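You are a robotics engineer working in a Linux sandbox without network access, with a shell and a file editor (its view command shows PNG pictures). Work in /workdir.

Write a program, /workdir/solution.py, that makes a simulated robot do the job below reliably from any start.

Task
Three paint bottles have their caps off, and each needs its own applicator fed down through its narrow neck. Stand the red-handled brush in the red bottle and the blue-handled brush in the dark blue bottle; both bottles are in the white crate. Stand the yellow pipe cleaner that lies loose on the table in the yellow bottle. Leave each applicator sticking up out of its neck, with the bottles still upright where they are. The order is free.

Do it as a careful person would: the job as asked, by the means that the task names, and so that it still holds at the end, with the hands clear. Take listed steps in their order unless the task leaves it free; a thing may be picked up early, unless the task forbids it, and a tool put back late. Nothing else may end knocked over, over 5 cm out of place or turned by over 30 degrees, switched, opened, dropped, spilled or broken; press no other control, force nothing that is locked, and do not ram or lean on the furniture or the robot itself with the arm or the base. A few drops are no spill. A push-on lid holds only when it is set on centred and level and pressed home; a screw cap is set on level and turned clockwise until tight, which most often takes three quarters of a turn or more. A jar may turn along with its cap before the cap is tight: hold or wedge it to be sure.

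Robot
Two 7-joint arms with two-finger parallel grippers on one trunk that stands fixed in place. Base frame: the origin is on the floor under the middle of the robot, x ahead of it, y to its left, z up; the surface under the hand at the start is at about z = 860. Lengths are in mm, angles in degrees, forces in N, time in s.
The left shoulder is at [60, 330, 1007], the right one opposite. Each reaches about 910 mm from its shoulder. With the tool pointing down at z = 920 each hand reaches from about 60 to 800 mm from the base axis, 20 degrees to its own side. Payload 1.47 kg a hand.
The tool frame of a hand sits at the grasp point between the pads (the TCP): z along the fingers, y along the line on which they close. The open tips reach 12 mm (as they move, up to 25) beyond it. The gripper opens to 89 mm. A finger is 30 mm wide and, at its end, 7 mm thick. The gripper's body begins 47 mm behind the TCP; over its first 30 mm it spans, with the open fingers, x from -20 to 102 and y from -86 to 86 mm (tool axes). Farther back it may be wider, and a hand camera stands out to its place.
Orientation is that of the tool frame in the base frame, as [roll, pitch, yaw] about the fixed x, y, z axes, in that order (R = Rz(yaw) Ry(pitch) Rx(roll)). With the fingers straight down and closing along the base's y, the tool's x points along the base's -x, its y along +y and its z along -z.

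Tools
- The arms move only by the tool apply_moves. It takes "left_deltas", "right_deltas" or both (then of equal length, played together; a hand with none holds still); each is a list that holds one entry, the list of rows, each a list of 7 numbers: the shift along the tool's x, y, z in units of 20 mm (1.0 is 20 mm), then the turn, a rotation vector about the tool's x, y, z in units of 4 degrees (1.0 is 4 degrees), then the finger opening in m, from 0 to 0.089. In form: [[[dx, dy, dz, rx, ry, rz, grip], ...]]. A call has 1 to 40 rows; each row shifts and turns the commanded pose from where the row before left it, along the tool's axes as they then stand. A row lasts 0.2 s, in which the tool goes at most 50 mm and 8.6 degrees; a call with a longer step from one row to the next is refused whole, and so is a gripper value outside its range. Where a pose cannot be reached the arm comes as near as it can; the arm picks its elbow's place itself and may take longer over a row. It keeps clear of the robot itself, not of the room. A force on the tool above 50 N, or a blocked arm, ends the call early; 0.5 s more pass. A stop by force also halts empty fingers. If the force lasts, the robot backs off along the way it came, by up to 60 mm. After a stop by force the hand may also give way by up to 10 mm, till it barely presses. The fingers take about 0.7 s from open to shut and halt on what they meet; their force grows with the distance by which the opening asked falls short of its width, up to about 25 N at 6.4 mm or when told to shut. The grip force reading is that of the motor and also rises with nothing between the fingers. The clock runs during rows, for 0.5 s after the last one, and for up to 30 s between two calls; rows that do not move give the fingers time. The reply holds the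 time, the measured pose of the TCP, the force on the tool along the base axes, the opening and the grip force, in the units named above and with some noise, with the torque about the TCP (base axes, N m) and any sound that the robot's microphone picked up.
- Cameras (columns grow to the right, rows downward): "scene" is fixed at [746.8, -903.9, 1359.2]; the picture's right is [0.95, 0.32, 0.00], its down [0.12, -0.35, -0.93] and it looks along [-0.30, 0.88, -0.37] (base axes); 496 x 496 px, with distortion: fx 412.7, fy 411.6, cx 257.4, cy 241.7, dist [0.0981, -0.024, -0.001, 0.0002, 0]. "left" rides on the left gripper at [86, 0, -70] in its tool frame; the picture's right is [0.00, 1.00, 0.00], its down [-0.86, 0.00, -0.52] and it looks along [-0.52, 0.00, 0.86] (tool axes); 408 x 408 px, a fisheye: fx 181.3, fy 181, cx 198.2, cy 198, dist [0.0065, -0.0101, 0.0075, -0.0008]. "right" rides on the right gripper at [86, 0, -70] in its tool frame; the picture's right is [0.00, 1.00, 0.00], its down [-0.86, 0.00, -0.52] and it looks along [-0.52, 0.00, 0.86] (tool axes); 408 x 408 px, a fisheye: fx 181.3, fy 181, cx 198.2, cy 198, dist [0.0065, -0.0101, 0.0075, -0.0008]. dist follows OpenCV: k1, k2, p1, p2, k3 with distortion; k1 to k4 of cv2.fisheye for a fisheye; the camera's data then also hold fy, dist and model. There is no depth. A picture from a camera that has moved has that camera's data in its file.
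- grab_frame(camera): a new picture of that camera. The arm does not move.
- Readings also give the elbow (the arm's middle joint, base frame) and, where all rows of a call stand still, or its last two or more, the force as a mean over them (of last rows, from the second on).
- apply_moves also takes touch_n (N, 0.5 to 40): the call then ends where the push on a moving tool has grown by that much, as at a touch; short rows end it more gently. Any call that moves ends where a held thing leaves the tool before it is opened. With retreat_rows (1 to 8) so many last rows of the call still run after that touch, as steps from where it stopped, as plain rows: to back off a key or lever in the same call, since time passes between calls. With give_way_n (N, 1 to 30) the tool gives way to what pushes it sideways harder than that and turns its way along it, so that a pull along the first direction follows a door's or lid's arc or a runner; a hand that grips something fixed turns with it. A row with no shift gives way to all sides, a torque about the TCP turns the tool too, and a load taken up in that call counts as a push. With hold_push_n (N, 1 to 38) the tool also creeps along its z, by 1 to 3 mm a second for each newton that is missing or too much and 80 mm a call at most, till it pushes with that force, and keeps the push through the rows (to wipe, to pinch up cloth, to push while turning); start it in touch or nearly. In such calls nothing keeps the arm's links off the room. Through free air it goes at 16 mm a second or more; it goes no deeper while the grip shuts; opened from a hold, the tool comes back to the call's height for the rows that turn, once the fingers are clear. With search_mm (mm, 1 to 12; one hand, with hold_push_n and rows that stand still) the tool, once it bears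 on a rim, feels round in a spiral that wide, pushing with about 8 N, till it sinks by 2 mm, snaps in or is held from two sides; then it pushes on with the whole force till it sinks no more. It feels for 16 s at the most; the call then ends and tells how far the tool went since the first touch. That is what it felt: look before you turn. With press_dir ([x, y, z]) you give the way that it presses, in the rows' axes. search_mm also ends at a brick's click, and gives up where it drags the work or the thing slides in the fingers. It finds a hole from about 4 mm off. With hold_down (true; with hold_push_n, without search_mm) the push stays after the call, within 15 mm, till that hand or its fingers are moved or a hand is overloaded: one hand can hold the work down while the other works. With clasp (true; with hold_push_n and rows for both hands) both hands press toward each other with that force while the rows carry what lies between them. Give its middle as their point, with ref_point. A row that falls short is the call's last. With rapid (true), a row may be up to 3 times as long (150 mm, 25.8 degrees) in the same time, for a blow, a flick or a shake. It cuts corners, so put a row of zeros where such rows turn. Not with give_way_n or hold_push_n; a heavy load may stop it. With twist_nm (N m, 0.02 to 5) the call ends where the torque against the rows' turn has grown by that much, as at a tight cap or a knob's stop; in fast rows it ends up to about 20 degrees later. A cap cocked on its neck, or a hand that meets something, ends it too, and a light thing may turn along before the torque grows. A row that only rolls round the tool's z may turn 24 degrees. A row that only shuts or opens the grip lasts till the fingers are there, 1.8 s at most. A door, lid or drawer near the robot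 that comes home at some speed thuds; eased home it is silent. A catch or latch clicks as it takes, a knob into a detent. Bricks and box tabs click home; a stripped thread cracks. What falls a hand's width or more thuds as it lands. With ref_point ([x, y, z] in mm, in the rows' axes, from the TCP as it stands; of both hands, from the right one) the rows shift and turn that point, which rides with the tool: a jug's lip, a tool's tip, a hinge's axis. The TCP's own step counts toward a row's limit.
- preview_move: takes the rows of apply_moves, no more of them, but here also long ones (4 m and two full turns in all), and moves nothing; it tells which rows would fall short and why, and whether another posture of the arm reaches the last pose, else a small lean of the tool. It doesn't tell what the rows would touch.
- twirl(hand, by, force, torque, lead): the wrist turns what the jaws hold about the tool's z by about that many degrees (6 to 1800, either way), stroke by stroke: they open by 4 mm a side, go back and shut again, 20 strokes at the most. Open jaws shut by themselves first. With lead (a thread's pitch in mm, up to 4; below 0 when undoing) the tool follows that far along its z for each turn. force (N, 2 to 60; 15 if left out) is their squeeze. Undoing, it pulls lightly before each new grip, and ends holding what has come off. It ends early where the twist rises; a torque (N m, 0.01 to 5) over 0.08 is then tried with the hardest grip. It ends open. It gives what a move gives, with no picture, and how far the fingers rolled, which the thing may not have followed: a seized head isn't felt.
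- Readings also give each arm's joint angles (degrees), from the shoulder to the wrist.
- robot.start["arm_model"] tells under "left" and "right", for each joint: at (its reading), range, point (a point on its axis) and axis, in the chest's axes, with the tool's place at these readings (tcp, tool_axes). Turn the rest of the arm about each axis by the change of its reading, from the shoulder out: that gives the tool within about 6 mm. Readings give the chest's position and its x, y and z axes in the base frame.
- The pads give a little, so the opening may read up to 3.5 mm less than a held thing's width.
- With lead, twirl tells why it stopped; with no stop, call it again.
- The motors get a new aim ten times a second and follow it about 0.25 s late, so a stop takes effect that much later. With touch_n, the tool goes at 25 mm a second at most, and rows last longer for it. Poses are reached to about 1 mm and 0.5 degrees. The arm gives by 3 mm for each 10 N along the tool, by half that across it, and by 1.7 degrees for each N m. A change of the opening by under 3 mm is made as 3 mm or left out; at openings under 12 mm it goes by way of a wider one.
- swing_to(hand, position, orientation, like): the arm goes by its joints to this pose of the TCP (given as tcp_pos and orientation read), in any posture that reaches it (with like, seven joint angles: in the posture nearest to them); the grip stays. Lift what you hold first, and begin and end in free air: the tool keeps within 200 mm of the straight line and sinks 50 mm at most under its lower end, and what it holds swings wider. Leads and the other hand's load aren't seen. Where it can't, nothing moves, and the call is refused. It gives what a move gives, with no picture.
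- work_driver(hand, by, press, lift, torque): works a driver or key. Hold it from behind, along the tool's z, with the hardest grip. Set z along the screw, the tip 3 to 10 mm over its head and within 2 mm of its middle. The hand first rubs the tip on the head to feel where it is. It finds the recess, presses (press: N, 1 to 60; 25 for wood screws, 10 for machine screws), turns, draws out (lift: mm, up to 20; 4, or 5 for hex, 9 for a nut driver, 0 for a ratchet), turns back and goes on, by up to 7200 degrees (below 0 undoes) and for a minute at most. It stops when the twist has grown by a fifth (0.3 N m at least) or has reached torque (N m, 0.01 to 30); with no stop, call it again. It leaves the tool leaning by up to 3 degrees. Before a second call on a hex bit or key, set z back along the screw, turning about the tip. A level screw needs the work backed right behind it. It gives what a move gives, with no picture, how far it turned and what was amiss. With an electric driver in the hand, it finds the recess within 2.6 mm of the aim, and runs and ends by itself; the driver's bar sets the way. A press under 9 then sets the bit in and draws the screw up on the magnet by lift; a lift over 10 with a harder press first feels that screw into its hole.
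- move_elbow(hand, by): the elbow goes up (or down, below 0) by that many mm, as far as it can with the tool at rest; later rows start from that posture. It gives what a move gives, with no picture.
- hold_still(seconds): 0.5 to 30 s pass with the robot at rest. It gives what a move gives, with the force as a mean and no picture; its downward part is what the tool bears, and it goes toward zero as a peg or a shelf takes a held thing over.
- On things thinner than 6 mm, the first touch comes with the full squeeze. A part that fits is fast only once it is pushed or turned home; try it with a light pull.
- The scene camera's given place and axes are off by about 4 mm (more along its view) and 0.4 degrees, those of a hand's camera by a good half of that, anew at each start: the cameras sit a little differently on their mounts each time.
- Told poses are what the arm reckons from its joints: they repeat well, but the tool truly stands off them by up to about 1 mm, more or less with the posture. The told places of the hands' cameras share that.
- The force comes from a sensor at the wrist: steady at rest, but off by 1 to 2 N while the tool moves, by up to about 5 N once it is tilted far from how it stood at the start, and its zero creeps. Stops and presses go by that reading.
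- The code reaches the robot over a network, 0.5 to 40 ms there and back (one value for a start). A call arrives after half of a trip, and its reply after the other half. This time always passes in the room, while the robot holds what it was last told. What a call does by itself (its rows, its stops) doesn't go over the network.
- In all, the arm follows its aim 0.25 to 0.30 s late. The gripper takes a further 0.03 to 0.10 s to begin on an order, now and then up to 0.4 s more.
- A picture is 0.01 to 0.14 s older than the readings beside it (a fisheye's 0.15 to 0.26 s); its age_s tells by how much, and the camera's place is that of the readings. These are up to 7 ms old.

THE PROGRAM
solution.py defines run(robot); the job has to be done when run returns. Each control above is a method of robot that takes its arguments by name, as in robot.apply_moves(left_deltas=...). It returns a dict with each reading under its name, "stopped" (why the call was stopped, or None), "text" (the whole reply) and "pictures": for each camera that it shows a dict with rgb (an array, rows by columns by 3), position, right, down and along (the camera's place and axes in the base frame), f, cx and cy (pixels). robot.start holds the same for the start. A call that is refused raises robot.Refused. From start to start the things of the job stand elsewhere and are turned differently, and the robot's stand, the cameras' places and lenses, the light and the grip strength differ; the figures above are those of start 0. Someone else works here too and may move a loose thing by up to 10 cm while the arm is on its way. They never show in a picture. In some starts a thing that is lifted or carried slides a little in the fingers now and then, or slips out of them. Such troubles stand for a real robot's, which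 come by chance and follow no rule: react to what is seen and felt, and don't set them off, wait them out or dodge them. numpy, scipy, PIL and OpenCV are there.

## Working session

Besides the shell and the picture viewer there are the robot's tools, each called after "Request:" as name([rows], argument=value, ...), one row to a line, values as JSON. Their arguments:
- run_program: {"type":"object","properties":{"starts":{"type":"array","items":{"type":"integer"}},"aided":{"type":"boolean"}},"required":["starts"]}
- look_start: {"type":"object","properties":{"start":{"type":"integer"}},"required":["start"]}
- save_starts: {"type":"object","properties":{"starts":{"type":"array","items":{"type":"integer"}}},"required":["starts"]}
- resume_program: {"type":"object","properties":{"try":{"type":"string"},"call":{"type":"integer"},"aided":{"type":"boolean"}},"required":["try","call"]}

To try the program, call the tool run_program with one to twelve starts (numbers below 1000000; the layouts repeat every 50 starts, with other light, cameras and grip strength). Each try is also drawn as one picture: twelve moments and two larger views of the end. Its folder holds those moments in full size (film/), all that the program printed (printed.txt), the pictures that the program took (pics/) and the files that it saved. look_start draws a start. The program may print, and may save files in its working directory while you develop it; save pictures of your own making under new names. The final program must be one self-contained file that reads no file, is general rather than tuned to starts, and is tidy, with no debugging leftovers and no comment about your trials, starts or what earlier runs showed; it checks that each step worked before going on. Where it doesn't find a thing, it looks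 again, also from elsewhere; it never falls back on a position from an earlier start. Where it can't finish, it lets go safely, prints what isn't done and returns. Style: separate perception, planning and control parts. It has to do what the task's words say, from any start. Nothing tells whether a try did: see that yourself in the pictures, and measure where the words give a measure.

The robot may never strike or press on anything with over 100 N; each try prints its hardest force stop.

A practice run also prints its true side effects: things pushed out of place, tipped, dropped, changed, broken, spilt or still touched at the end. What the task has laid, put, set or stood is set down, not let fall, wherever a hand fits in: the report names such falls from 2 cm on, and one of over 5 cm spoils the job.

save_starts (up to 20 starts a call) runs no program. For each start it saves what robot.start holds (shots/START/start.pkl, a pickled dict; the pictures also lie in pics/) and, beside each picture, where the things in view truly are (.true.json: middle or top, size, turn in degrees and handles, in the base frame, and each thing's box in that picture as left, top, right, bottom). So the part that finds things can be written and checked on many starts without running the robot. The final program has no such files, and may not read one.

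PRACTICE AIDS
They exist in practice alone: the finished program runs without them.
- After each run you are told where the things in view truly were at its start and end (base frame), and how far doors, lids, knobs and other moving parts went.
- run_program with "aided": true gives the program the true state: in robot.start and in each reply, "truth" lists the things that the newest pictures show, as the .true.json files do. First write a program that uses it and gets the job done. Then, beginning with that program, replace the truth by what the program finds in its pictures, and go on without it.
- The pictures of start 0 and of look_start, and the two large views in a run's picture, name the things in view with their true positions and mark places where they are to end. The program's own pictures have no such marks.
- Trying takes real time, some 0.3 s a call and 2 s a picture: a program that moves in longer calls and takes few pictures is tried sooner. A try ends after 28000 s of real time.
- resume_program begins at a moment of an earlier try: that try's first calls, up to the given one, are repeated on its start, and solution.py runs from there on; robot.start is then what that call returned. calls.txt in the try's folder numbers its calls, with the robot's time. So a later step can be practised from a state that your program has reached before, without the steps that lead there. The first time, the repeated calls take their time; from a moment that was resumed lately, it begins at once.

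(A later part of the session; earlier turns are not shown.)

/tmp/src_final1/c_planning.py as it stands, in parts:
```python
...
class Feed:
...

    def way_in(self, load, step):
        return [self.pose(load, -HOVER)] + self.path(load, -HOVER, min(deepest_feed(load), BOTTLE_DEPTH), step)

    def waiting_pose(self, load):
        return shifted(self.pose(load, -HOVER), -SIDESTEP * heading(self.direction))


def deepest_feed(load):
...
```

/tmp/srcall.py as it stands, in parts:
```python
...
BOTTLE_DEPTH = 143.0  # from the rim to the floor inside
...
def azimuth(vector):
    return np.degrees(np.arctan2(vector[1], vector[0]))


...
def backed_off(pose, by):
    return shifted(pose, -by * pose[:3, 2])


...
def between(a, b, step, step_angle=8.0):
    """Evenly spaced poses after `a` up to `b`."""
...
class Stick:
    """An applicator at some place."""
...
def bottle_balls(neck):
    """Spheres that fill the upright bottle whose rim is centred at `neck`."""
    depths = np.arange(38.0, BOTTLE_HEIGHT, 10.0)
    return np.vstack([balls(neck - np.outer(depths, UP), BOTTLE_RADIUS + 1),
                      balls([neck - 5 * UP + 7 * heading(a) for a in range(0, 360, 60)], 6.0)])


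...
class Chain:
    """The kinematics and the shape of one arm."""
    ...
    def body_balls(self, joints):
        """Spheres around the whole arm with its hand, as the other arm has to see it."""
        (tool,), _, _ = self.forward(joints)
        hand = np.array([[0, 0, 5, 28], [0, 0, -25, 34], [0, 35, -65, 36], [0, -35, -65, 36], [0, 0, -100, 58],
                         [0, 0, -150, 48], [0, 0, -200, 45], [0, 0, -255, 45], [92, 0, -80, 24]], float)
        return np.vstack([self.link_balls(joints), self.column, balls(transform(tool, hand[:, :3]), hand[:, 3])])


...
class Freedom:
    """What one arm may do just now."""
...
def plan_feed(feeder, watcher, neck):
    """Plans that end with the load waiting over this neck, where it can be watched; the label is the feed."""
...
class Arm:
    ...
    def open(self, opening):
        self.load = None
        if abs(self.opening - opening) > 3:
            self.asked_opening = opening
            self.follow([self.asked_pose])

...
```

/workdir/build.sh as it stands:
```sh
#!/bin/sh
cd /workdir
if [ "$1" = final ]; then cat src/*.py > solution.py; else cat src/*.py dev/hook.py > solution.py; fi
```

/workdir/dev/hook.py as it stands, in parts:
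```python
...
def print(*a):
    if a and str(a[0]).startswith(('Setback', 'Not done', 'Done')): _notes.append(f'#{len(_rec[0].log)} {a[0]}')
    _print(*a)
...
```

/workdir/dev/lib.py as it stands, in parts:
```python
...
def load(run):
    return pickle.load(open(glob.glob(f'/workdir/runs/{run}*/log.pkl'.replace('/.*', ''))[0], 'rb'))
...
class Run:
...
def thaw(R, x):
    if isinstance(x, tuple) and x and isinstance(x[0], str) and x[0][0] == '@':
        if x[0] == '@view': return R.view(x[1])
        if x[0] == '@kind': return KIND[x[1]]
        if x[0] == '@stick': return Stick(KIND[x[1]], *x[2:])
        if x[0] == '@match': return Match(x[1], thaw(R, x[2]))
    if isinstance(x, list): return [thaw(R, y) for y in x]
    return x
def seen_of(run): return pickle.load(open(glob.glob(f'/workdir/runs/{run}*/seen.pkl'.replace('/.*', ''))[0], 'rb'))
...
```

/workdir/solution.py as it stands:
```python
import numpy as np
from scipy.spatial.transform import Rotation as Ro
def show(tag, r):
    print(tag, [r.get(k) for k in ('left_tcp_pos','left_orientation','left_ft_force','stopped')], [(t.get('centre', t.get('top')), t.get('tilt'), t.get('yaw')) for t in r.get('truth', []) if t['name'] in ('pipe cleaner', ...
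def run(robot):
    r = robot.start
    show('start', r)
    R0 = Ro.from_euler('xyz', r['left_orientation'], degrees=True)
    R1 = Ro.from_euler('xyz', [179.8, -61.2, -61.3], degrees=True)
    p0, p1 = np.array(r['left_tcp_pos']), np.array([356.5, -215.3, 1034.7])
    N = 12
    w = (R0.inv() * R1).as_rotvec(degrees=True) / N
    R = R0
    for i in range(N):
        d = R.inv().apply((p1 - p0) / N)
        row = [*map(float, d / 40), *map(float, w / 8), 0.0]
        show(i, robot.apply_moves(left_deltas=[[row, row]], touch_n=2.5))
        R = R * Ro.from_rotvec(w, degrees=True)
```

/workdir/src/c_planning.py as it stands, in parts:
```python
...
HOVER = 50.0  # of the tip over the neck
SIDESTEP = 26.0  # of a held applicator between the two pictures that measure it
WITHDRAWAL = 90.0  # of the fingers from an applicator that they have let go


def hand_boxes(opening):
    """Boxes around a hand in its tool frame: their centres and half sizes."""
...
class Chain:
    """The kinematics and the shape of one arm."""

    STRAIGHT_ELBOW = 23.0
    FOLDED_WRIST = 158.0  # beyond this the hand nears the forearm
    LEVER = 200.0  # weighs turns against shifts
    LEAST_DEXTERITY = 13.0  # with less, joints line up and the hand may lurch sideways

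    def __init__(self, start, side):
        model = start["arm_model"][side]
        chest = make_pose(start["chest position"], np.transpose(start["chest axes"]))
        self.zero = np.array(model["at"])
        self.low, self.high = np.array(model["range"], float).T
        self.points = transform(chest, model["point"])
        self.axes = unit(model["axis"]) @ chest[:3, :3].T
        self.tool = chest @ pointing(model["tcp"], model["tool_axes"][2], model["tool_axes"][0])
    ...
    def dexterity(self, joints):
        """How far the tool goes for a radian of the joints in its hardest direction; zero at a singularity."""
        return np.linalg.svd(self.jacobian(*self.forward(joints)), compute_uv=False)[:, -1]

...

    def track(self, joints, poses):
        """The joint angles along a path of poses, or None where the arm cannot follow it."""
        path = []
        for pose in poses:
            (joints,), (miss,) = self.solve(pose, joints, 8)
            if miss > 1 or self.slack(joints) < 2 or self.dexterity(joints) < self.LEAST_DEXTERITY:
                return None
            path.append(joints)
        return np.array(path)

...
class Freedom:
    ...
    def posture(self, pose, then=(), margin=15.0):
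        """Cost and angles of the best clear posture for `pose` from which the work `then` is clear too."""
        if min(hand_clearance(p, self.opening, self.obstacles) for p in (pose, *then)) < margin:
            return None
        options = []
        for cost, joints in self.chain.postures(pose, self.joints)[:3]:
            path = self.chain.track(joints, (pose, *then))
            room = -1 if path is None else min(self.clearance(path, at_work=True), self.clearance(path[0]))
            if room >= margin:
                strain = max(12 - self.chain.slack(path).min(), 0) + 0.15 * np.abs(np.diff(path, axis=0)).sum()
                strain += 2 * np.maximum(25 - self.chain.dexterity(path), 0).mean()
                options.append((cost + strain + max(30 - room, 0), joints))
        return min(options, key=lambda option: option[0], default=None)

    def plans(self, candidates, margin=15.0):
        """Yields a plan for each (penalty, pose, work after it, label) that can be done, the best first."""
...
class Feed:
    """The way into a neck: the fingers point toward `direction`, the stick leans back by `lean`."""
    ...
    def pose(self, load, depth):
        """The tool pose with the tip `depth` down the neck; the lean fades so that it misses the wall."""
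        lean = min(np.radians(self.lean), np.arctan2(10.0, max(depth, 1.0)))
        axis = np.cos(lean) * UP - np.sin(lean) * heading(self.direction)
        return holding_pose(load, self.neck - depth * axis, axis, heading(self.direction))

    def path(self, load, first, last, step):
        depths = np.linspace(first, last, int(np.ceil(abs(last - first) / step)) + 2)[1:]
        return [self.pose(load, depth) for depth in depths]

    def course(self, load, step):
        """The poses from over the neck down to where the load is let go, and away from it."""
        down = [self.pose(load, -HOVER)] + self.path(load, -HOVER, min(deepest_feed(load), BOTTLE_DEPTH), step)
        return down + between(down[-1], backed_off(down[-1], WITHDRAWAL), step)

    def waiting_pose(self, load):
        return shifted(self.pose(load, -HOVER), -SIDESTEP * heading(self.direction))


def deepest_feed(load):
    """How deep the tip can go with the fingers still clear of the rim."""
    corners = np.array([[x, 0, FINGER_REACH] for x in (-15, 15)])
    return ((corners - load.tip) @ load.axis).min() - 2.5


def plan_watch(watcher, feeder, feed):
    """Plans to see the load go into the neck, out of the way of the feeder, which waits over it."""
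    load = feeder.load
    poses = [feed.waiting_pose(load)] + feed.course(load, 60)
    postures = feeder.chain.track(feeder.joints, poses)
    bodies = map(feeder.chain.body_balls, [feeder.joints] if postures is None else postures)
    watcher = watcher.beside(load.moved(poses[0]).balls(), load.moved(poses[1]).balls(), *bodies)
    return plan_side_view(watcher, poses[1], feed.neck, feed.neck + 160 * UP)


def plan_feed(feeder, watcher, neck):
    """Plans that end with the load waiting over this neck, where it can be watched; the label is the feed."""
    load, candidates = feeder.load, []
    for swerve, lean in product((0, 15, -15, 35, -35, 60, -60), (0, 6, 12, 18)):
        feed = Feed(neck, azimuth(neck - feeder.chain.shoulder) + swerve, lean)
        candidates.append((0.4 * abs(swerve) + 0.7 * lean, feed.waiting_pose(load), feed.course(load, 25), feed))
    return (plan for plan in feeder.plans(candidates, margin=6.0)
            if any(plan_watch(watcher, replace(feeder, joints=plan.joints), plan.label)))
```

```bash
cd /workdir; python3 - <<'EOF'
p='src/c_planning.py'; s=open(p).read()
def rep(a,b):
    global s
    assert s.count(a)==1,a
    s=s.replace(a,b)
rep('''                strain += 2 * np.maximum(25 - self.chain.dexterity(path), 0).mean()
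''','')
rep('''    LEAST_DEXTERITY = 13.0  # with less, joints line up and the hand may lurch sideways
''','')
rep('''WITHDRAWAL = 90.0  # of the fingers from an applicator that they have let go
''','''WITHDRAWAL = 90.0  # of the fingers from an applicator that they have let go
LEAST_DEXTERITY = 12.0  # with less, joints line up and the hand may lurch sideways
FEEDING_DEXTERITY = 22.0  # the least while an applicator goes down a neck
''')
rep('''    def track(self, joints, poses):
        """The joint angles along a path of poses, or None where the arm cannot follow it."""''','''    def track(self, joints, poses, dexterity=LEAST_DEXTERITY):
        """The joint angles along a path of poses, or None where the arm cannot follow it steadily."""''')
rep('self.dexterity(joints) < self.LEAST_DEXTERITY','self.dexterity(joints) < dexterity')
rep('''    def course(self, load, step):
        """The poses from over the neck down to where the load is let go, and away from it."""
        down = [self.pose(load, -HOVER)] + self.path(load, -HOVER, min(deepest_feed(load), BOTTLE_DEPTH), step)
        return down + between(down[-1], backed_off(down[-1], WITHDRAWAL), step)
''','''    def way_in(self, load, step):
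        return [self.pose(load, -HOVER)] + self.path(load, -HOVER, min(deepest_feed(load), BOTTLE_DEPTH), step)

    def way_in_and_out(self, load, step):
        poses = self.way_in(load, step)
        return poses + between(poses[-1], backed_off(poses[-1], WITHDRAWAL), step)
''')
rep('feed.course(load, 60)','feed.way_in_and_out(load, 60)')
rep('''    for swerve, lean in product((0, 15, -15, 35, -35, 60, -60), (0, 6, 12, 18)):
        feed = Feed(neck, azimuth(neck - feeder.chain.shoulder) + swerve, lean)
        candidates.append((0.4 * abs(swerve) + 0.7 * lean, feed.waiting_pose(load), feed.course(load, 25), feed))
    return (plan for plan in feeder.plans(candidates, margin=6.0)
            if any(plan_watch(watcher, replace(feeder, joints=plan.joints), plan.label)))
''','''    for swerve, lean in product((0, 22, -22, 35, -35, 60, -60), (0, 6, 12, 18)):
        feed = Feed(neck, azimuth(neck - feeder.chain.shoulder) + swerve, lean)
        penalty = 0.4 * abs(swerve) + 0.7 * lean + 6 * max(lean - 12, 0)
        candidates.append((penalty, feed.waiting_pose(load), feed.way_in_and_out(load, 25), feed))
    return (plan for plan in feeder.plans(candidates, margin=6.0)
            if feeder.chain.track(plan.joints, plan.label.way_in(load, 15), FEEDING_DEXTERITY) is not None
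            and any(plan_watch(watcher, replace(feeder, joints=plan.joints), plan.label)))
''')
open(p,'w').write(s)
EOF
cat > dev/fakeall.sh <<'EOF'
cd /workdir
python3 dev/fake.py -s $(seq 0 24) > /tmp/f1.txt 2>&1 &
sleep 2; python3 dev/fake.py -s $(seq 25 49) > /tmp/f2.txt 2>&1; wait
cat /tmp/f1.txt /tmp/f2.txt | sed 's/ q \[[^]]*\]//; s/ deg \([0-9]*\) .*/@\1/' | cut -c1-150 | awk '/^start/{printf "\n%s ",$2; next} /swerve/{printf "| %s %s/%s e%s ",$1,$3,$5,$7; next} /moves/{sub(/.*sigma/,""); gsub(/.left., /,""); printf "%s",$0; next} /^Done/{next} {printf " [%s]",$0}'
EOF
sh dev/fakeall.sh
```

```text
0 | blue: 0/6 e-90@190 | red: 0/6 e-90@150 | yellow: 0/6 e-110@190  (23.9, '-') (24.9, 'yellow'), top 1323, 18s
1 | blue: 0/6 e-90@190 | red: 0/6 e-90@150 | yellow: -22/0 e-45@150  (23.9, '-') (39.8, 'red'), top 1295, 21s
2 | blue: 0/6 e-125@230 | red: 0/6 e-90@150 | yellow: 0/12 e-65@150  (15.4, '-') (23.3, 'yellow'), top 1295, 18s
3 | blue: 0/6 e-90@190 | red: 0/6 e-90@150 | yellow: 0/0 e-110@230  (19.3, '-') (32.6, 'yellow'), top 1295, 19s
4 | blue: 0/6 e-125@230 | red: 0/6 e-90@150 | yellow: 0/0 e-90@150  (15.5, '-') (25.6, 'yellow'), top 1295, 13s
5 | blue: 0/12 e-125@230 | red: 0/6 e-90@150 | yellow: 0/12 e-90@150  (25.9, 'yellow') (25.9, 'yellow'), top 1295, 16s
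6 | blue: 0/6 e-90@190 | red: 0/6 e-90@150 | yellow: 0/0 e-90@190  (19.3, '-') (35.1, 'red'), top 1295, 20s
7 | blue: 0/6 e-90@190 | red: 0/6 e-90@150 | yellow: 0/0 e-110@190  (19.3, '-') (30.7, 'yellow'), top 1318, 20s
8 | blue: 0/6 e-90@190 | red: 0/6 e-90@150 | yellow: -22/0 e-65@150  (19.3, '-') (35.1, 'red'), top 1295, 18s
9 | blue: 0/6 e-90@190 | red: 0/6 e-90@150 | yellow: -22/0 e-65@150  (19.3, '-') (35.1, 'red'), top 1295, 19s
10 | blue: 0/6 e-90@190 | red: 0/6 e-90@150 | yellow: -35/0 e90@150  (19.3, '-') (35.1, 'red'), top 1295, 15s
11 | blue: 0/6 e-125@230 | red: 0/6 e-90@150 | yellow: 0/0 e-45@150  (15.5, '-') (24.7, 'yellow'), top 1295, 22s
12 | blue: 0/12 e-125@230 | red: 0/6 e-90@190 | yellow: -22/0 e-65@150  (30.2, '-') (43.7, 'yellow'), top 1295, 23s
13 | blue: 0/6 e-90@190 | red: 0/6 e-90@150 | yellow: 0/0 e-65@150  (19.3, '-') (33.5, 'yellow'), top 1299, 21s
14 | blue: 0/6 e-125@230 | red: 0/6 e-90@150 | yellow: -22/0 e-65@150  (15.5, '-') (30.9, 'red'), top 1295, 24s
15 | blue: 0/12 e-125@230 | red: 0/6 e-90@190 | yellow: 0/12 e-90@150  (26.9, 'yellow') (26.9, 'yellow'), top 1295, 26s
16 | blue: 0/6 e-125@230 | red: 0/6 e-125@230  [lay down pipe cleaner right]| yellow: 0/0 e-45@150  (25.8, '-') (25.8, 'yellow'), top 1334, 26s
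17 | blue: 0/6 e-90@190 | red: 0/6 e-90@150 | yellow: 0/0 e-65@150  (19.4, '-') (23.7, 'yellow'), top 1295, 20s
18 | blue: 0/6 e-90@190 | red: 0/6 e-90@150 | yellow: 0/6 e-45@150  (23.9, '-') (24.0, 'yellow'), top 1295, 23s
19 | blue: 0/6 e-90@190 | red: 0/6 e-90@150 | yellow: -22/0 e-65@150  (19.3, '-') (35.1, 'red'), top 1295, 20s
20 | blue: 0/6 e-90@190 | red: 0/6 e-90@150 | yellow: -22/0 e-65@150  (23.9, '-') (39.8, 'red'), top 1295, 21s
21 | blue: 0/6 e-90@190 | red: 0/6 e-90@150 | yellow: -22/0 e-90@150  (23.9, '-') (39.8, 'red'), top 1295, 20s
22 | blue: 0/6 e-90@190 | red: 0/6 e-90@150 | yellow: -22/0 e-65@150  (19.4, '-') (35.2, 'red'), top 1295, 19s
23 | blue: 0/6 e-90@190 | red: 0/6 e-90@150 | yellow: 0/0 e-90@150  (19.3, '-') (35.1, 'red'), top 1299, 19s
24 | blue: 0/6 e-90@190 | red: 0/6 e-90@150 | yellow: -22/0 e-90@150  (19.3, '-') (35.1, 'red'), top 1295, 23s
25 | blue: 0/6 e-90@190 | red: 0/6 e-90@150 | yellow: 0/12 e-65@150  (19.3, '-') (26.6, 'yellow'), top 1295, 16s
26 | blue: 0/6 e-90@190 | red: 0/6 e-90@150  [lay down pipe cleaner right]| yellow: 0/12 e-45@150  (23.9, '-') (25.2, 'yellow'), top 1295, 19s
27 | blue: 0/6 e-125@230 | red: 0/6 e-90@150 | yellow: 0/0 e-65@150  (15.5, '-') (27.4, 'yellow'), top 1295, 18s
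28 | blue: 0/6 e-90@190 | red: 0/6 e-90@150 | yellow: 0/0 e-90@190  (19.3, '-') (35.1, 'red'), top 1295, 16s
29 | blue: 0/6 e-90@190 | red: 0/6 e-90@150 | yellow: -22/0 e-65@150  (19.3, '-') (35.1, 'red'), top 1295, 17s
30 | blue: 0/6 e-125@230 | red: 0/6 e-90@150 | yellow: 0/0 e-90@190  (15.5, '-') (30.9, 'red'), top 1323, 14s
31 | blue: 0/6 e-90@190 | red: 0/6 e-90@150 | yellow: -22/0 e-65@150  (23.9, '-') (39.8, 'red'), top 1295, 20s
32 | blue: 0/6 e-125@230 | red: 0/6 e-125@230 | yellow: 0/12 e-90@150  (26.5, '-') (27.3, 'yellow'), top 1295, 21s
33 | blue: 0/6 e-125@230 | red: 0/6 e-90@150 | yellow: 0/0 e-90@150  (15.5, '-') (25.6, 'yellow'), top 1295, 14s
34 | blue: 0/6 e-90@190 | red: 0/6 e-90@150 | yellow: 0/0 e-90@150  (19.3, '-') (26.2, 'yellow'), top 1295, 14s
35 | blue: 0/6 e-90@190 | red: 0/6 e-90@150 | yellow: -22/0 e-65@150  (23.9, '-') (39.8, 'red'), top 1295, 17s
36  [lay down blue brush right]| blue: 0/6 e-90@190 | red: 0/6 e-90@150 | yellow: 0/12 e-90@150  (19.3, '-') (26.6, 'yellow'), top 1295, 20s
37 | blue: 0/12 e-125@230 | red: 0/6 e-90@190 | yellow: -22/0 e-65@150  (30.2, '-') (43.6, 'yellow'), top 1295, 24s
38 | blue: 0/6 e-90@190 | red: 0/6 e-90@150 | yellow: 0/6 e-90@150  (23.8, '-') (27.7, 'yellow'), top 1295, 13s
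39 | blue: 0/6 e-90@190 | red: 0/6 e-90@150 | yellow: 0/6 e-65@150  (19.3, '-') (22.4, 'yellow'), top 1295, 20s
40 | blue: 0/6 e-90@190 | red: 0/6 e-90@150 | yellow: 0/12 e-90@150  (19.3, '-') (22.0, 'yellow'), top 1295, 19s
41 | blue: 0/6 e-125@230 | red: 0/6 e-90@190 | yellow: -35/0 e65@150  (12.3, '-') (27.2, 'red'), top 1295, 20s
42 | blue: 0/6 e-90@190 | red: 0/6 e-90@150 | yellow: -22/0 e-45@150  (23.9, '-') (39.8, 'red'), top 1295, 23s
43 | blue: 0/6 e-90@190 | red: 0/6 e-90@150 | yellow: -22/0 e-65@150  (19.3, '-') (35.1, 'red'), top 1295, 22s
44 | blue: 0/12 e-125@230 | red: 0/6 e-90@150 | yellow: 0/0 e-90@190  (12.0, '-') (31.5, 'yellow'), top 1295, 23s
45 | blue: 0/6 e-90@190 | red: 0/6 e-90@150 | yellow: -22/0 e-45@150  (19.3, '-') (35.1, 'red'), top 1295, 24s
46 | blue: 0/6 e-125@230 | red: 0/6 e-125@230 | yellow: 0/0 e-90@150  (26.4, '-') (39.2, 'blue'), top 1393, 23s
47 | blue: 0/6 e-90@190 | red: 0/6 e-90@150 | yellow: 0/0 e-65@150  (19.3, '-') (27.7, 'yellow'), top 1295, 19s
48 | blue: 0/12 e-125@230 | red: 0/6 e-90@190 | yellow: 0/6 e-65@150  (25.8, 'yellow') (25.8, 'yellow'), top 1295, 23s
49 | blue: 0/6 e-90@190 | red: 0/6 e-90@150 | yellow: -22/0 e-45@150  (19.3, '-') (35.2, 'red'), top 1295, 23s
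```

```bash
cd /workdir; cat > dev/feedgrid.py <<'EOF'
import sys,glob,pickle,importlib.util,numpy as np,json
sys.path.insert(0,'/workdir/dev')
from lib import *
import srcall as NEW
open('/tmp/srcold.py','w').write(''.join(open(f).read() for f in sorted(glob.glob('/tmp/src_final1/*.py'))))
import srcold as OLD
start,log=load('020_start45'); seen=seen_of('020_start45'); R=Run('020_start45/.')
ld=thaw(R,[s for s in seen if s[0]=='find_held'][-2][3]); r=log[150][2]
ys=[]
for f in glob.glob('/workdir/shots/*/pics/*.true.json'):
    d=json.load(open(f)); d=d['things'] if isinstance(d,dict) else d
    ys+=[t['top'][:2] for t in d if t['name']=='paint yellow']
ys=np.array(ys); print('yellow range',ys.min(0),ys.max(0))
S=NEW if sys.argv[1]=='new' else OLD
L,Rr=S.Chain(start,'left'),S.Chain(start,'right'); ql,qr=np.array(r['left_joint angles']),np.array(r['right_joint angles'])
load_=S.Stick(S.PIPE_CLEANER,ld.tip,ld.axis,ld.bend)
for y in range(-340,-40,40):
    out=[]
    for x in range(200,520,40):
        neck=np.array([x,y,1006.])
        f=S.Freedom(L,ql,np.vstack([S.POLE,Rr.body_balls(qr)]),0.0,load_); w=S.Freedom(Rr,qr,np.vstack([S.POLE,S.bottle_balls(neck)]),89.0)
        p=next(iter(S.plan_feed(f,w,neck)),None)
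        out.append('   none' if p is None else f'{p.label.direction-azimuth(neck-L.shoulder):4.0f}/{p.label.lean:<2d}')
    print(y,' '.join(out),flush=True)
EOF
python3 dev/feedgrid.py new > /tmp/g1.txt 2>&1 & sleep 3; python3 dev/feedgrid.py old > /tmp/g2.txt 2>&1; wait; cat /tmp/g1.txt /tmp/g2.txt
```

```text
yellow range [ 194. -329.] [539.  63.]
-340  -60/6   -60/0   -22/0   -22/0   -22/0     0/0     0/0     0/0 
-300    none  -22/0   -22/0   -22/0   -22/0   -22/0   -22/0     0/0 
-260  -35/6   -22/0   -22/0   -22/0   -22/0   -22/0   -22/0   -22/0 
-220    0/6     0/12    0/12  -22/0   -22/0   -22/0   -22/0   -22/0 
-180    0/0     0/6     0/6     0/12    0/12  -22/0   -22/0   -22/0 
-140    0/0     0/0     0/0     0/6     0/6     0/12    0/12  -22/0 
-100    0/0     0/0     0/0     0/0     0/0     0/6     0/12    0/12
-60    0/0     0/0     0/0     0/0     0/0     0/0     0/6     0/12
yellow range [ 194. -329.] [539.  63.]
-340  -60/6    15/0     0/0     0/0     0/0     0/0     0/0     0/0 
-300    none   15/0     0/0     0/0     0/0     0/0     0/0     0/0 
-260  -35/6   -15/0     0/0     0/0     0/0     0/0     0/0     0/0 
-220    0/0     0/0     0/0     0/0     0/0     0/0     0/0     0/0 
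-180    0/0     0/0     0/0     0/0     0/0     0/0     0/0     0/0 
-140    0/0     0/0     0/0     0/0     0/0     0/0     0/0     0/0 
-100    0/0     0/0     0/0     0/0     0/0     0/0     0/0     0/0 
-60    0/0     0/0     0/0     0/0     0/0     0/0     0/0     0/0 
```

```bash
cd /workdir; ./build.sh; python3 -c "import ast;ast.parse(open('solution.py').read())"
```

```text
(no output)
```

Request:
run_program(starts=[95,51,69,70,71,79,92,55], aided=true)

```text
start 95: the program ran to its end; ended at 290 s after 166 calls; force stops 0; side effects: none; picture: runs/024_start95/film.png
truly, at the start (base frame, mm): art brush middle [315.0, -143.0, 865.0], turned -174.0 degrees; paint red top [800.0, 37.0, 871.0], turned 180.0 degrees; art brush middle [365.0, -58.0, 865.0], turned 4.0 degrees; paint blue top [848.0, 74.0, 871.0], turned 180.0 degrees; pipe cleaner middle [226.0, -222.0, 855.0], turned 90.0 degrees; paint yellow top [362.0, -225.0, 864.0], turned 115.0 degrees; paint bottle middle [362.0, -225.0, 933.0], turned 115.0 degrees; left snap tab of the clear bead box middle [488.0, -363.0, 890.0], turned to -0.0 degrees (shut 0.0, open 60.0); paint bowl middle [543.0, -203.0, 918.0], turned 180.0 degrees; paint bowl middle [543.0, -203.0, 910.0], turned 180.0 degrees; paint bowl middle [543.0, -203.0, 903.0], turned 180.0 degrees; paint bowl middle [543.0, -203.0, 895.0], turned 180.0 degrees; scribbled scrap middle [474.0, 159.0, 860.0], turned -152.0 degrees; paint bowl middle [543.0, -203.0, 888.0], turned 180.0 degrees; clear bead box lid middle [545.0, -431.0, 892.0], turned to -0.0 degrees (shut 0.0, open 100.0); clear bead box middle [544.0, -431.0, 875.0], turned -179.0 degrees
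truly, at the end (base frame, mm): art brush middle [798.0, 36.0, 983.0], turned 3.0 degrees; paint red top [800.0, 37.0, 871.0], turned 180.0 degrees; art brush middle [846.0, 74.0, 983.0], turned -4.0 degrees; paint blue top [848.0, 74.0, 871.0], turned 180.0 degrees; pipe cleaner middle [372.0, -226.0, 991.0], turned -89.0 degrees; paint yellow top [362.0, -225.0, 864.0], turned 115.0 degrees; right snap tab of the clear bead box middle [492.0, -503.0, 890.0], turned to -0.0 degrees (shut 0.0, open 60.0); left snap tab of the clear bead box middle [488.0, -363.0, 890.0], turned to -0.0 degrees (shut 0.0, open 60.0); paint bottle middle [362.0, -225.0, 933.0], turned 115.0 degrees; clear bead box lid middle [545.0, -431.0, 892.0], turned to -0.0 degrees (shut 0.0, open 100.0); wooden plaque middle [510.0, 510.0, 864.0], turned 180.0 degrees; wooden bead middle [548.0, -497.0, 869.0], turned 180.0 degrees; clear bead box middle [544.0, -431.0, 875.0], turned -179.0 degrees; mixing pot middle [500.0, 295.0, 890.0], turned 180.0 degrees; wooden stirrer middle [550.0, 440.0, 861.0], turned 176.0 degrees; wooden bead middle [574.0, -487.0, 869.0], turned 180.0 degrees
truly, parts that move: left snap tab of the clear bead box turns from 0 (shut) to 60 (open) degrees: -0 at the start, -0 to -0 on the way, -0 at the end; clear bead box lid turns from 0 (shut) to 100 (open) degrees: -0 at the start, -0 to -0 on the way, -0 at the end; right snap tab of the clear bead box turns from 0 (shut) to 60 (open) degrees: -0 at the start, -0 to -0 on the way, -0 at the end; craft glue pump slides from 0 (shut) to 13 (open) mm: -0 at the start, -0 to -0 on the way, -0 at the end; left snap tab of the frosted bead box turns from 0 (shut) to 60 (open) degrees: -0 at the start, -0 to -0 on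 the way, -0 at the end
                                                                                                                                                                                                                                                                                                                                                                                                                                                                                                                                                                                                                                                                                                                                                                                                                                                                                                                                                                                                                                                                                                                                                                                                                                                                                                                                                                                                                                                                                                                                                                                                                                                                                                                                                                                                                                                                                                                                                                                                                                                                                                                                                                                                                                                                                                                                                                                                                                                                        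                                                         
#166 Done: all three applicators stand in their bottles.
cpu 36.5

start 51: the program ran to its end; ended at 315 s after 194 calls; force stops 0; side effects: none; picture: runs/024_start51/film.png
truly, at the start (base frame, mm): art brush middle [284.0, -117.0, 865.0], turned -79.0 degrees; paint red top [800.0, -13.0, 871.0], turned 180.0 degrees; art brush middle [372.0, 10.0, 865.0], turned 74.0 degrees; paint blue top [848.0, 24.0, 871.0], turned 180.0 degrees; pipe cleaner middle [226.0, -272.0, 855.0], turned 90.0 degrees; paint yellow top [425.0, -259.0, 864.0], turned -66.0 degrees; paint bottle middle [425.0, -259.0, 933.0], turned -66.0 degrees; scribbled scrap middle [474.0, 109.0, 860.0], turned -152.0 degrees; paint bowl middle [543.0, -253.0, 918.0], turned 180.0 degrees; mixing pot middle [500.0, 245.0, 890.0], turned 180.0 degrees; left snap tab of the clear bead box middle [488.0, -413.0, 890.0], turned to -0.0 degrees (shut 0.0, open 60.0); paint bowl middle [543.0, -253.0, 910.0], turned 180.0 degrees; paint bowl middle [543.0, -253.0, 903.0], turned 180.0 degrees; paint bowl middle [543.0, -253.0, 895.0], turned 180.0 degrees; foil dish middle [624.0, 37.0, 872.0], turned 180.0 degrees; paint bowl middle [543.0, -253.0, 888.0], turned 180.0 degrees
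truly, at the end (base frame, mm): art brush middle [798.0, -14.0, 983.0], turned -1.0 degrees; paint red top [799.0, -13.0, 871.0], turned 180.0 degrees; art brush middle [847.0, 24.0, 983.0], turned 6.0 degrees; paint blue top [848.0, 24.0, 871.0], turned 180.0 degrees; pipe cleaner middle [434.0, -254.0, 992.0], turned -52.0 degrees; paint yellow top [425.0, -259.0, 864.0], turned -66.0 degrees; left snap tab of the clear bead box middle [488.0, -413.0, 890.0], turned to -0.0 degrees (shut 0.0, open 60.0); right snap tab of the clear bead box middle [492.0, -553.0, 890.0], turned to -0.0 degrees (shut 0.0, open 60.0); paint bottle middle [425.0, -259.0, 933.0], turned -66.0 degrees; rubber stamp middle [490.0, 580.0, 899.0], turned -102.0 degrees; clear bead box lid middle [545.0, -481.0, 892.0], turned to -0.0 degrees (shut 0.0, open 100.0); wooden plaque middle [510.0, 460.0, 864.0], turned 180.0 degrees; wooden bead middle [539.0, -516.0, 869.0], turned 180.0 degrees; clear bead box middle [544.0, -481.0, 875.0], turned -179.0 degrees; wooden bead middle [555.0, -459.0, 869.0], turned 180.0 degrees; wooden bead middle [548.0, -547.0, 869.0], turned 180.0 degrees
truly, parts that move: left snap tab of the clear bead box turns from 0 (shut) to 60 (open) degrees: -0 at the start, -0 to -0 on the way, -0 at the end; right snap tab of the clear bead box turns from 0 (shut) to 60 (open) degrees: -0 at the start, -0 to -0 on the way, -0 at the end; craft glue pump slides from 0 (shut) to 13 (open) mm: -0 at the start, -0 to -0 on the way, -0 at the end; clear bead box lid turns from 0 (shut) to 100 (open) degrees: -0 at the start, -0 to -0 on the way, -0 at the end
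                                                                                                                                                                                                                                                                                                                                                                                                                                                                                                                                                                                                                                                                                                                                                                                                                                                                                                                                                                                                                                                                                                                                                                                                                                                                                                                                                                                                                                                                                                                                                                                                                                                                                                                                                                                                                                                                                                                                                                                                                                                                                                                                                                                                                                                                                                                                                                                                                                                                                                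                                 
#194 Done: all three applicators stand in their bottles.
cpu 47.5

start 69: the program ran to its end; ended at 282 s after 168 calls; force stops 0; side effects: none; picture: runs/024_start69/film.png
truly, at the start (base frame, mm): art brush middle [252.0, -74.0, 865.0], turned 146.0 degrees; paint red top [800.0, 37.0, 871.0], turned 180.0 degrees; art brush middle [234.0, 114.0, 865.0], turned -40.0 degrees; paint blue top [848.0, 74.0, 871.0], turned 180.0 degrees; pipe cleaner middle [226.0, -222.0, 855.0], turned 90.0 degrees; paint yellow top [448.0, -243.0, 864.0], turned -17.0 degrees; paint bottle middle [448.0, -243.0, 933.0], turned -17.0 degrees; scribbled scrap middle [474.0, 159.0, 860.0], turned -152.0 degrees; paint bowl middle [543.0, -203.0, 918.0], turned 180.0 degrees; paint bowl middle [543.0, -203.0, 910.0], turned 180.0 degrees; paint bowl middle [543.0, -203.0, 903.0], turned 180.0 degrees; paint bowl middle [543.0, -203.0, 895.0], turned 180.0 degrees; paint bowl middle [543.0, -203.0, 888.0], turned 180.0 degrees; left snap tab of the clear bead box middle [488.0, -363.0, 890.0], turned to -0.0 degrees (shut 0.0, open 60.0); mixing pot middle [500.0, 295.0, 890.0], turned 180.0 degrees; foil dish middle [624.0, 87.0, 872.0], turned 180.0 degrees
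truly, at the end (base frame, mm): art brush middle [798.0, 37.0, 983.0], turned -10.0 degrees; paint red top [800.0, 37.0, 871.0], turned 180.0 degrees; art brush middle [847.0, 74.0, 983.0], turned -15.0 degrees; paint blue top [848.0, 74.0, 871.0], turned 180.0 degrees; pipe cleaner middle [456.0, -237.0, 991.0], turned -48.0 degrees; paint yellow top [448.0, -243.0, 864.0], turned -17.0 degrees; right snap tab of the clear bead box middle [492.0, -503.0, 890.0], turned to -0.0 degrees (shut 0.0, open 60.0); left snap tab of the clear bead box middle [488.0, -363.0, 890.0], turned to -0.0 degrees (shut 0.0, open 60.0); paint bottle middle [448.0, -243.0, 933.0], turned -17.0 degrees; clear bead box lid middle [545.0, -431.0, 892.0], turned to -0.0 degrees (shut 0.0, open 100.0); wooden plaque middle [510.0, 510.0, 864.0], turned 180.0 degrees; wooden bead middle [548.0, -497.0, 869.0], turned 180.0 degrees; clear bead box middle [544.0, -431.0, 875.0], turned -179.0 degrees; mixing pot middle [500.0, 295.0, 890.0], turned 180.0 degrees; wooden bead middle [555.0, -409.0, 869.0], turned 180.0 degrees; wooden stirrer middle [550.0, 440.0, 861.0], turned 176.0 degrees
truly, parts that move: left snap tab of the clear bead box turns from 0 (shut) to 60 (open) degrees: -0 at the start, -0 to -0 on the way, -0 at the end; right snap tab of the clear bead box turns from 0 (shut) to 60 (open) degrees: -0 at the start, -0 to -0 on the way, -0 at the end; craft glue pump slides from 0 (shut) to 13 (open) mm: -0 at the start, -0 to -0 on the way, -0 at the end; clear bead box lid turns from 0 (shut) to 100 (open) degrees: -0 at the start, -0 to -0 on the way, -0 at the end
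                                                                                                                                                                                                                                                                                                                                                                                                                                                                                                                                                                                                                                                                                                                                                                                                                                                                                                                                                                                                                                                                                                                                                                                                                                                                                                                                                                                                                                                                                                                                                                                                                                                                                                                                                                                                                                                                                                                                                                                                                                                                                                                                                                                                                                                                                                                                                                                                                                                                                                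                                 
#168 Done: all three applicators stand in their bottles.
cpu 34.8

start 70: the program ran to its end; ended at 298 s after 181 calls; force stops 0; side effects: none; picture: runs/024_start70/film.png
truly, at the start (base frame, mm): art brush middle [421.0, -104.0, 865.0], turned -157.0 degrees; paint red top [800.0, -13.0, 871.0], turned 180.0 degrees; art brush middle [285.0, 85.0, 865.0], turned -51.0 degrees; pipe cleaner middle [226.0, -272.0, 855.0], turned 90.0 degrees; paint yellow top [431.0, -205.0, 864.0], turned 9.0 degrees; scribbled scrap middle [474.0, 109.0, 860.0], turned -152.0 degrees; paint bottle middle [431.0, -205.0, 933.0], turned 9.0 degrees; mixing pot middle [500.0, 245.0, 890.0], turned 180.0 degrees; foil dish middle [624.0, 37.0, 872.0], turned -180.0 degrees; paint pot middle [605.0, 212.0, 890.0], turned 180.0 degrees; paint bowl middle [543.0, -253.0, 918.0], turned -180.0 degrees; paint bowl middle [543.0, -253.0, 910.0], turned -180.0 degrees; paint bowl middle [543.0, -253.0, 903.0], turned -180.0 degrees; small plastic cup middle [690.0, -74.0, 987.0], turned -180.0 degrees; small plastic cup middle [690.0, -74.0, 983.0], turned -180.0 degrees; small plastic cup middle [690.0, -74.0, 979.0], turned -180.0 degrees
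truly, at the end (base frame, mm): art brush middle [798.0, -13.0, 983.0], turned -7.0 degrees; paint red top [799.0, -13.0, 871.0], turned 180.0 degrees; art brush middle [846.0, 24.0, 983.0], turned -6.0 degrees; pipe cleaner middle [440.0, -209.0, 991.0], turned -99.0 degrees; paint yellow top [431.0, -205.0, 864.0], turned 9.0 degrees; left snap tab of the clear bead box middle [488.0, -412.0, 890.0], turned to -0.0 degrees (shut 0.0, open 60.0); right snap tab of the clear bead box middle [492.0, -552.0, 890.0], turned to -0.0 degrees (shut 0.0, open 60.0); glue stick cap middle [490.0, 680.0, 943.0], turned -90.0 degrees; rubber stamp middle [490.0, 580.0, 899.0], turned -102.0 degrees; clear bead box lid middle [545.0, -481.0, 892.0], turned to -0.0 degrees (shut 0.0, open 100.0); wooden bead middle [508.0, -493.0, 869.0], turned 180.0 degrees; wooden bead middle [510.0, -449.0, 869.0], turned 180.0 degrees; wooden bead middle [506.0, -405.0, 869.0], turned 180.0 degrees; wooden plaque middle [510.0, 460.0, 864.0], turned -180.0 degrees; wooden bead middle [512.0, -537.0, 869.0], turned 180.0 degrees; wooden bead middle [526.0, -464.0, 869.0], turned 180.0 degrees
truly, parts that move: left snap tab of the clear bead box turns from 0 (shut) to 60 (open) degrees: -0 at the start, -0 to -0 on the way, -0 at the end; right snap tab of the clear bead box turns from 0 (shut) to 60 (open) degrees: -0 at the start, -0 to -0 on the way, -0 at the end; clear bead box lid turns from 0 (shut) to 100 (open) degrees: -0 at the start, -0 to -0 on the way, -0 at the end; craft glue pump slides from 0 (shut) to 13 (open) mm: -0 at the start, -0 to -0 on the way, -0 at the end
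                                                                                                                                                                                                                                                                                                                                                                                                                                                                                                                                                                                                                                                                                                                                                                                                                                                                                                                                                                                                                                                                                                                                                                                                                                                                                                                                                                                                                                                                                                                                                                                                                                                                                                                                                                                                                                                                                                                                                                                                                                                                                                                                                                                                                                                                                                                                                                                                                                                                                                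                                 
#181 Done: all three applicators stand in their bottles.
cpu 35.6

start 71: the program ran to its end; ended at 281 s after 166 calls; force stops 0; side effects: none; picture: runs/024_start71/film.png
truly, at the start (base frame, mm): art brush middle [277.0, -115.0, 865.0], turned 144.0 degrees; paint red top [800.0, -13.0, 871.0], turned 180.0 degrees; art brush middle [253.0, 4.0, 865.0], turned -173.0 degrees; paint blue top [848.0, 24.0, 871.0], turned 180.0 degrees; pipe cleaner middle [226.0, -272.0, 855.0], turned 90.0 degrees; paint yellow top [492.0, -106.0, 864.0], turned -171.0 degrees; paint bowl middle [543.0, -253.0, 918.0], turned 180.0 degrees; paint bowl middle [543.0, -253.0, 910.0], turned 180.0 degrees; paint bottle middle [492.0, -106.0, 933.0], turned -171.0 degrees; paint bowl middle [543.0, -253.0, 903.0], turned 180.0 degrees; left snap tab of the clear bead box middle [488.0, -413.0, 890.0], turned to -0.0 degrees (shut 0.0, open 60.0); paint bowl middle [543.0, -253.0, 895.0], turned 180.0 degrees; scribbled scrap middle [474.0, 109.0, 860.0], turned -152.0 degrees; paint bowl middle [543.0, -253.0, 888.0], turned 180.0 degrees; mixing pot middle [500.0, 245.0, 890.0], turned 180.0 degrees; clear bead box lid middle [545.0, -481.0, 892.0], turned to -0.0 degrees (shut 0.0, open 100.0)
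truly, at the end (base frame, mm): art brush middle [799.0, -13.0, 983.0], turned -14.0 degrees; paint red top [799.0, -13.0, 871.0], turned 180.0 degrees; art brush middle [847.0, 25.0, 983.0], turned -6.0 degrees; paint blue top [848.0, 24.0, 871.0], turned 180.0 degrees; pipe cleaner middle [500.0, -100.0, 991.0], turned -38.0 degrees; paint yellow top [492.0, -106.0, 864.0], turned -171.0 degrees; left snap tab of the clear bead box middle [488.0, -413.0, 890.0], turned to -0.0 degrees (shut 0.0, open 60.0); right snap tab of the clear bead box middle [492.0, -553.0, 890.0], turned to -0.0 degrees (shut 0.0, open 60.0); rubber stamp middle [490.0, 580.0, 899.0], turned -102.0 degrees; clear bead box lid middle [545.0, -481.0, 892.0], turned to -0.0 degrees (shut 0.0, open 100.0); wooden plaque middle [510.0, 460.0, 864.0], turned 180.0 degrees; wooden bead middle [539.0, -516.0, 869.0], turned 180.0 degrees; wooden bead middle [523.0, -375.0, 869.0], turned 180.0 degrees; clear bead box middle [544.0, -481.0, 875.0], turned -179.0 degrees; wooden bead middle [555.0, -459.0, 869.0], turned 180.0 degrees; wooden bead middle [548.0, -547.0, 869.0], turned 180.0 degrees
truly, parts that move: left snap tab of the clear bead box turns from 0 (shut) to 60 (open) degrees: -0 at the start, -0 to -0 on the way, -0 at the end; clear bead box lid turns from 0 (shut) to 100 (open) degrees: -0 at the start, -0 to -0 on the way, -0 at the end; right snap tab of the clear bead box turns from 0 (shut) to 60 (open) degrees: -0 at the start, -0 to -0 on the way, -0 at the end; craft glue pump slides from 0 (shut) to 13 (open) mm: -0 at the start, -0 to -0 on the way, -0 at the end
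                                                                                                                                                                                                                                                                                                                                                                                                                                                                                                                                                                                                                                                                                                                                                                                                                                                                                                                                                                                                                                                                                                                                                                                                                                                                                                                                                                                                                                                                                                                                                                                                                                                                                                                                                                                                                                                                                                                                                                                                                                                                                                                                                                                                                                                                                                                                                                                                                                                                                                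                                 
#166 Done: all three applicators stand in their bottles.
cpu 36.4

start 79: the program ran to its end; ended at 284 s after 166 calls; force stops 0; side effects: none; picture: runs/024_start79/film.png
truly, at the start (base frame, mm): art brush middle [303.0, 56.0, 865.0], turned -5.0 degrees; paint red top [800.0, 37.0, 871.0], turned 180.0 degrees; art brush middle [278.0, -84.0, 865.0], turned -160.0 degrees; paint blue top [848.0, 74.0, 871.0], turned 180.0 degrees; pipe cleaner middle [226.0, -222.0, 855.0], turned 90.0 degrees; paint yellow top [422.0, -189.0, 864.0], turned -124.0 degrees; paint bottle middle [422.0, -189.0, 933.0], turned -124.0 degrees; paint bowl middle [543.0, -203.0, 918.0], turned 180.0 degrees; paint bowl middle [543.0, -203.0, 910.0], turned 180.0 degrees; paint bowl middle [543.0, -203.0, 903.0], turned 180.0 degrees; scribbled scrap middle [474.0, 159.0, 860.0], turned -152.0 degrees; paint bowl middle [543.0, -203.0, 895.0], turned 180.0 degrees; paint bowl middle [543.0, -203.0, 888.0], turned 180.0 degrees; left snap tab of the clear bead box middle [488.0, -363.0, 890.0], turned to -0.0 degrees (shut 0.0, open 60.0); mixing pot middle [500.0, 295.0, 890.0], turned 180.0 degrees; paint pot middle [605.0, 262.0, 890.0], turned 180.0 degrees
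truly, at the end (base frame, mm): art brush middle [799.0, 37.0, 983.0], turned -13.0 degrees; paint red top [800.0, 37.0, 871.0], turned 180.0 degrees; art brush middle [847.0, 75.0, 983.0], turned -5.0 degrees; paint blue top [848.0, 74.0, 871.0], turned 180.0 degrees; pipe cleaner middle [432.0, -191.0, 993.0], turned -85.0 degrees; paint yellow top [422.0, -189.0, 864.0], turned -124.0 degrees; right snap tab of the clear bead box middle [492.0, -503.0, 890.0], turned to -0.0 degrees (shut 0.0, open 60.0); left snap tab of the clear bead box middle [488.0, -363.0, 890.0], turned to -0.0 degrees (shut 0.0, open 60.0); clear bead box lid middle [545.0, -431.0, 892.0], turned to -0.0 degrees (shut 0.0, open 100.0); wooden plaque middle [510.0, 510.0, 864.0], turned 180.0 degrees; wooden bead middle [548.0, -497.0, 869.0], turned 180.0 degrees; clear bead box middle [544.0, -431.0, 875.0], turned -179.0 degrees; mixing pot middle [500.0, 295.0, 890.0], turned 180.0 degrees; wooden bead middle [555.0, -409.0, 869.0], turned 180.0 degrees; paint bottle middle [422.0, -189.0, 933.0], turned -124.0 degrees; wooden stirrer middle [550.0, 440.0, 861.0], turned 176.0 degrees
truly, parts that move: left snap tab of the clear bead box turns from 0 (shut) to 60 (open) degrees: -0 at the start, -0 to -0 on the way, -0 at the end; right snap tab of the clear bead box turns from 0 (shut) to 60 (open) degrees: -0 at the start, -0 to -0 on the way, -0 at the end; clear bead box lid turns from 0 (shut) to 100 (open) degrees: -0 at the start, -0 to -0 on the way, -0 at the end; craft glue pump slides from 0 (shut) to 13 (open) mm: -0 at the start, -0 to -0 on the way, -0 at the end; left snap tab of the frosted bead box turns from 0 (shut) to 60 (open) degrees: -0 at the start, -0 to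 -0 on the way, -0 at the end
                                                                                                                                                                                                                                                                                                                                                                                                                                                                                                                                                                                                                                                                                                                                                                                                                                                                                                                                                                                                                                                                                                                                                                                                                                                                                                                                                                                                                                                                                                                                                                                                                                                                                                                                                                                                                                                                                                                                                                                                                                                                                                                                                                                                                                                                                                                                                                                                                                                                  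                                                               
#166 Done: all three applicators stand in their bottles.
cpu 38.4

start 92: the program ran to its end; ended at 296 s after 168 calls; force stops 0; side effects: none; picture: runs/024_start92/film.png
truly, at the start (base frame, mm): art brush middle [344.0, -62.0, 865.0], turned -178.0 degrees; paint red top [800.0, -13.0, 871.0], turned 180.0 degrees; art brush middle [262.0, 63.0, 865.0], turned 44.0 degrees; paint blue top [848.0, 24.0, 871.0], turned 180.0 degrees; pipe cleaner middle [226.0, -272.0, 855.0], turned 90.0 degrees; paint yellow top [379.0, -212.0, 864.0], turned -68.0 degrees; paint bottle middle [379.0, -212.0, 933.0], turned -68.0 degrees; paint bowl middle [543.0, -253.0, 918.0], turned 180.0 degrees; scribbled scrap middle [474.0, 109.0, 860.0], turned -152.0 degrees; paint bowl middle [543.0, -253.0, 910.0], turned 180.0 degrees; paint bowl middle [543.0, -253.0, 903.0], turned 180.0 degrees; paint bowl middle [543.0, -253.0, 895.0], turned 180.0 degrees; paint bowl middle [543.0, -253.0, 888.0], turned 180.0 degrees; left snap tab of the clear bead box middle [488.0, -413.0, 890.0], turned to -0.0 degrees (shut 0.0, open 60.0); mixing pot middle [500.0, 245.0, 890.0], turned 180.0 degrees; wooden bead middle [545.0, -362.0, 869.0], turned 180.0 degrees
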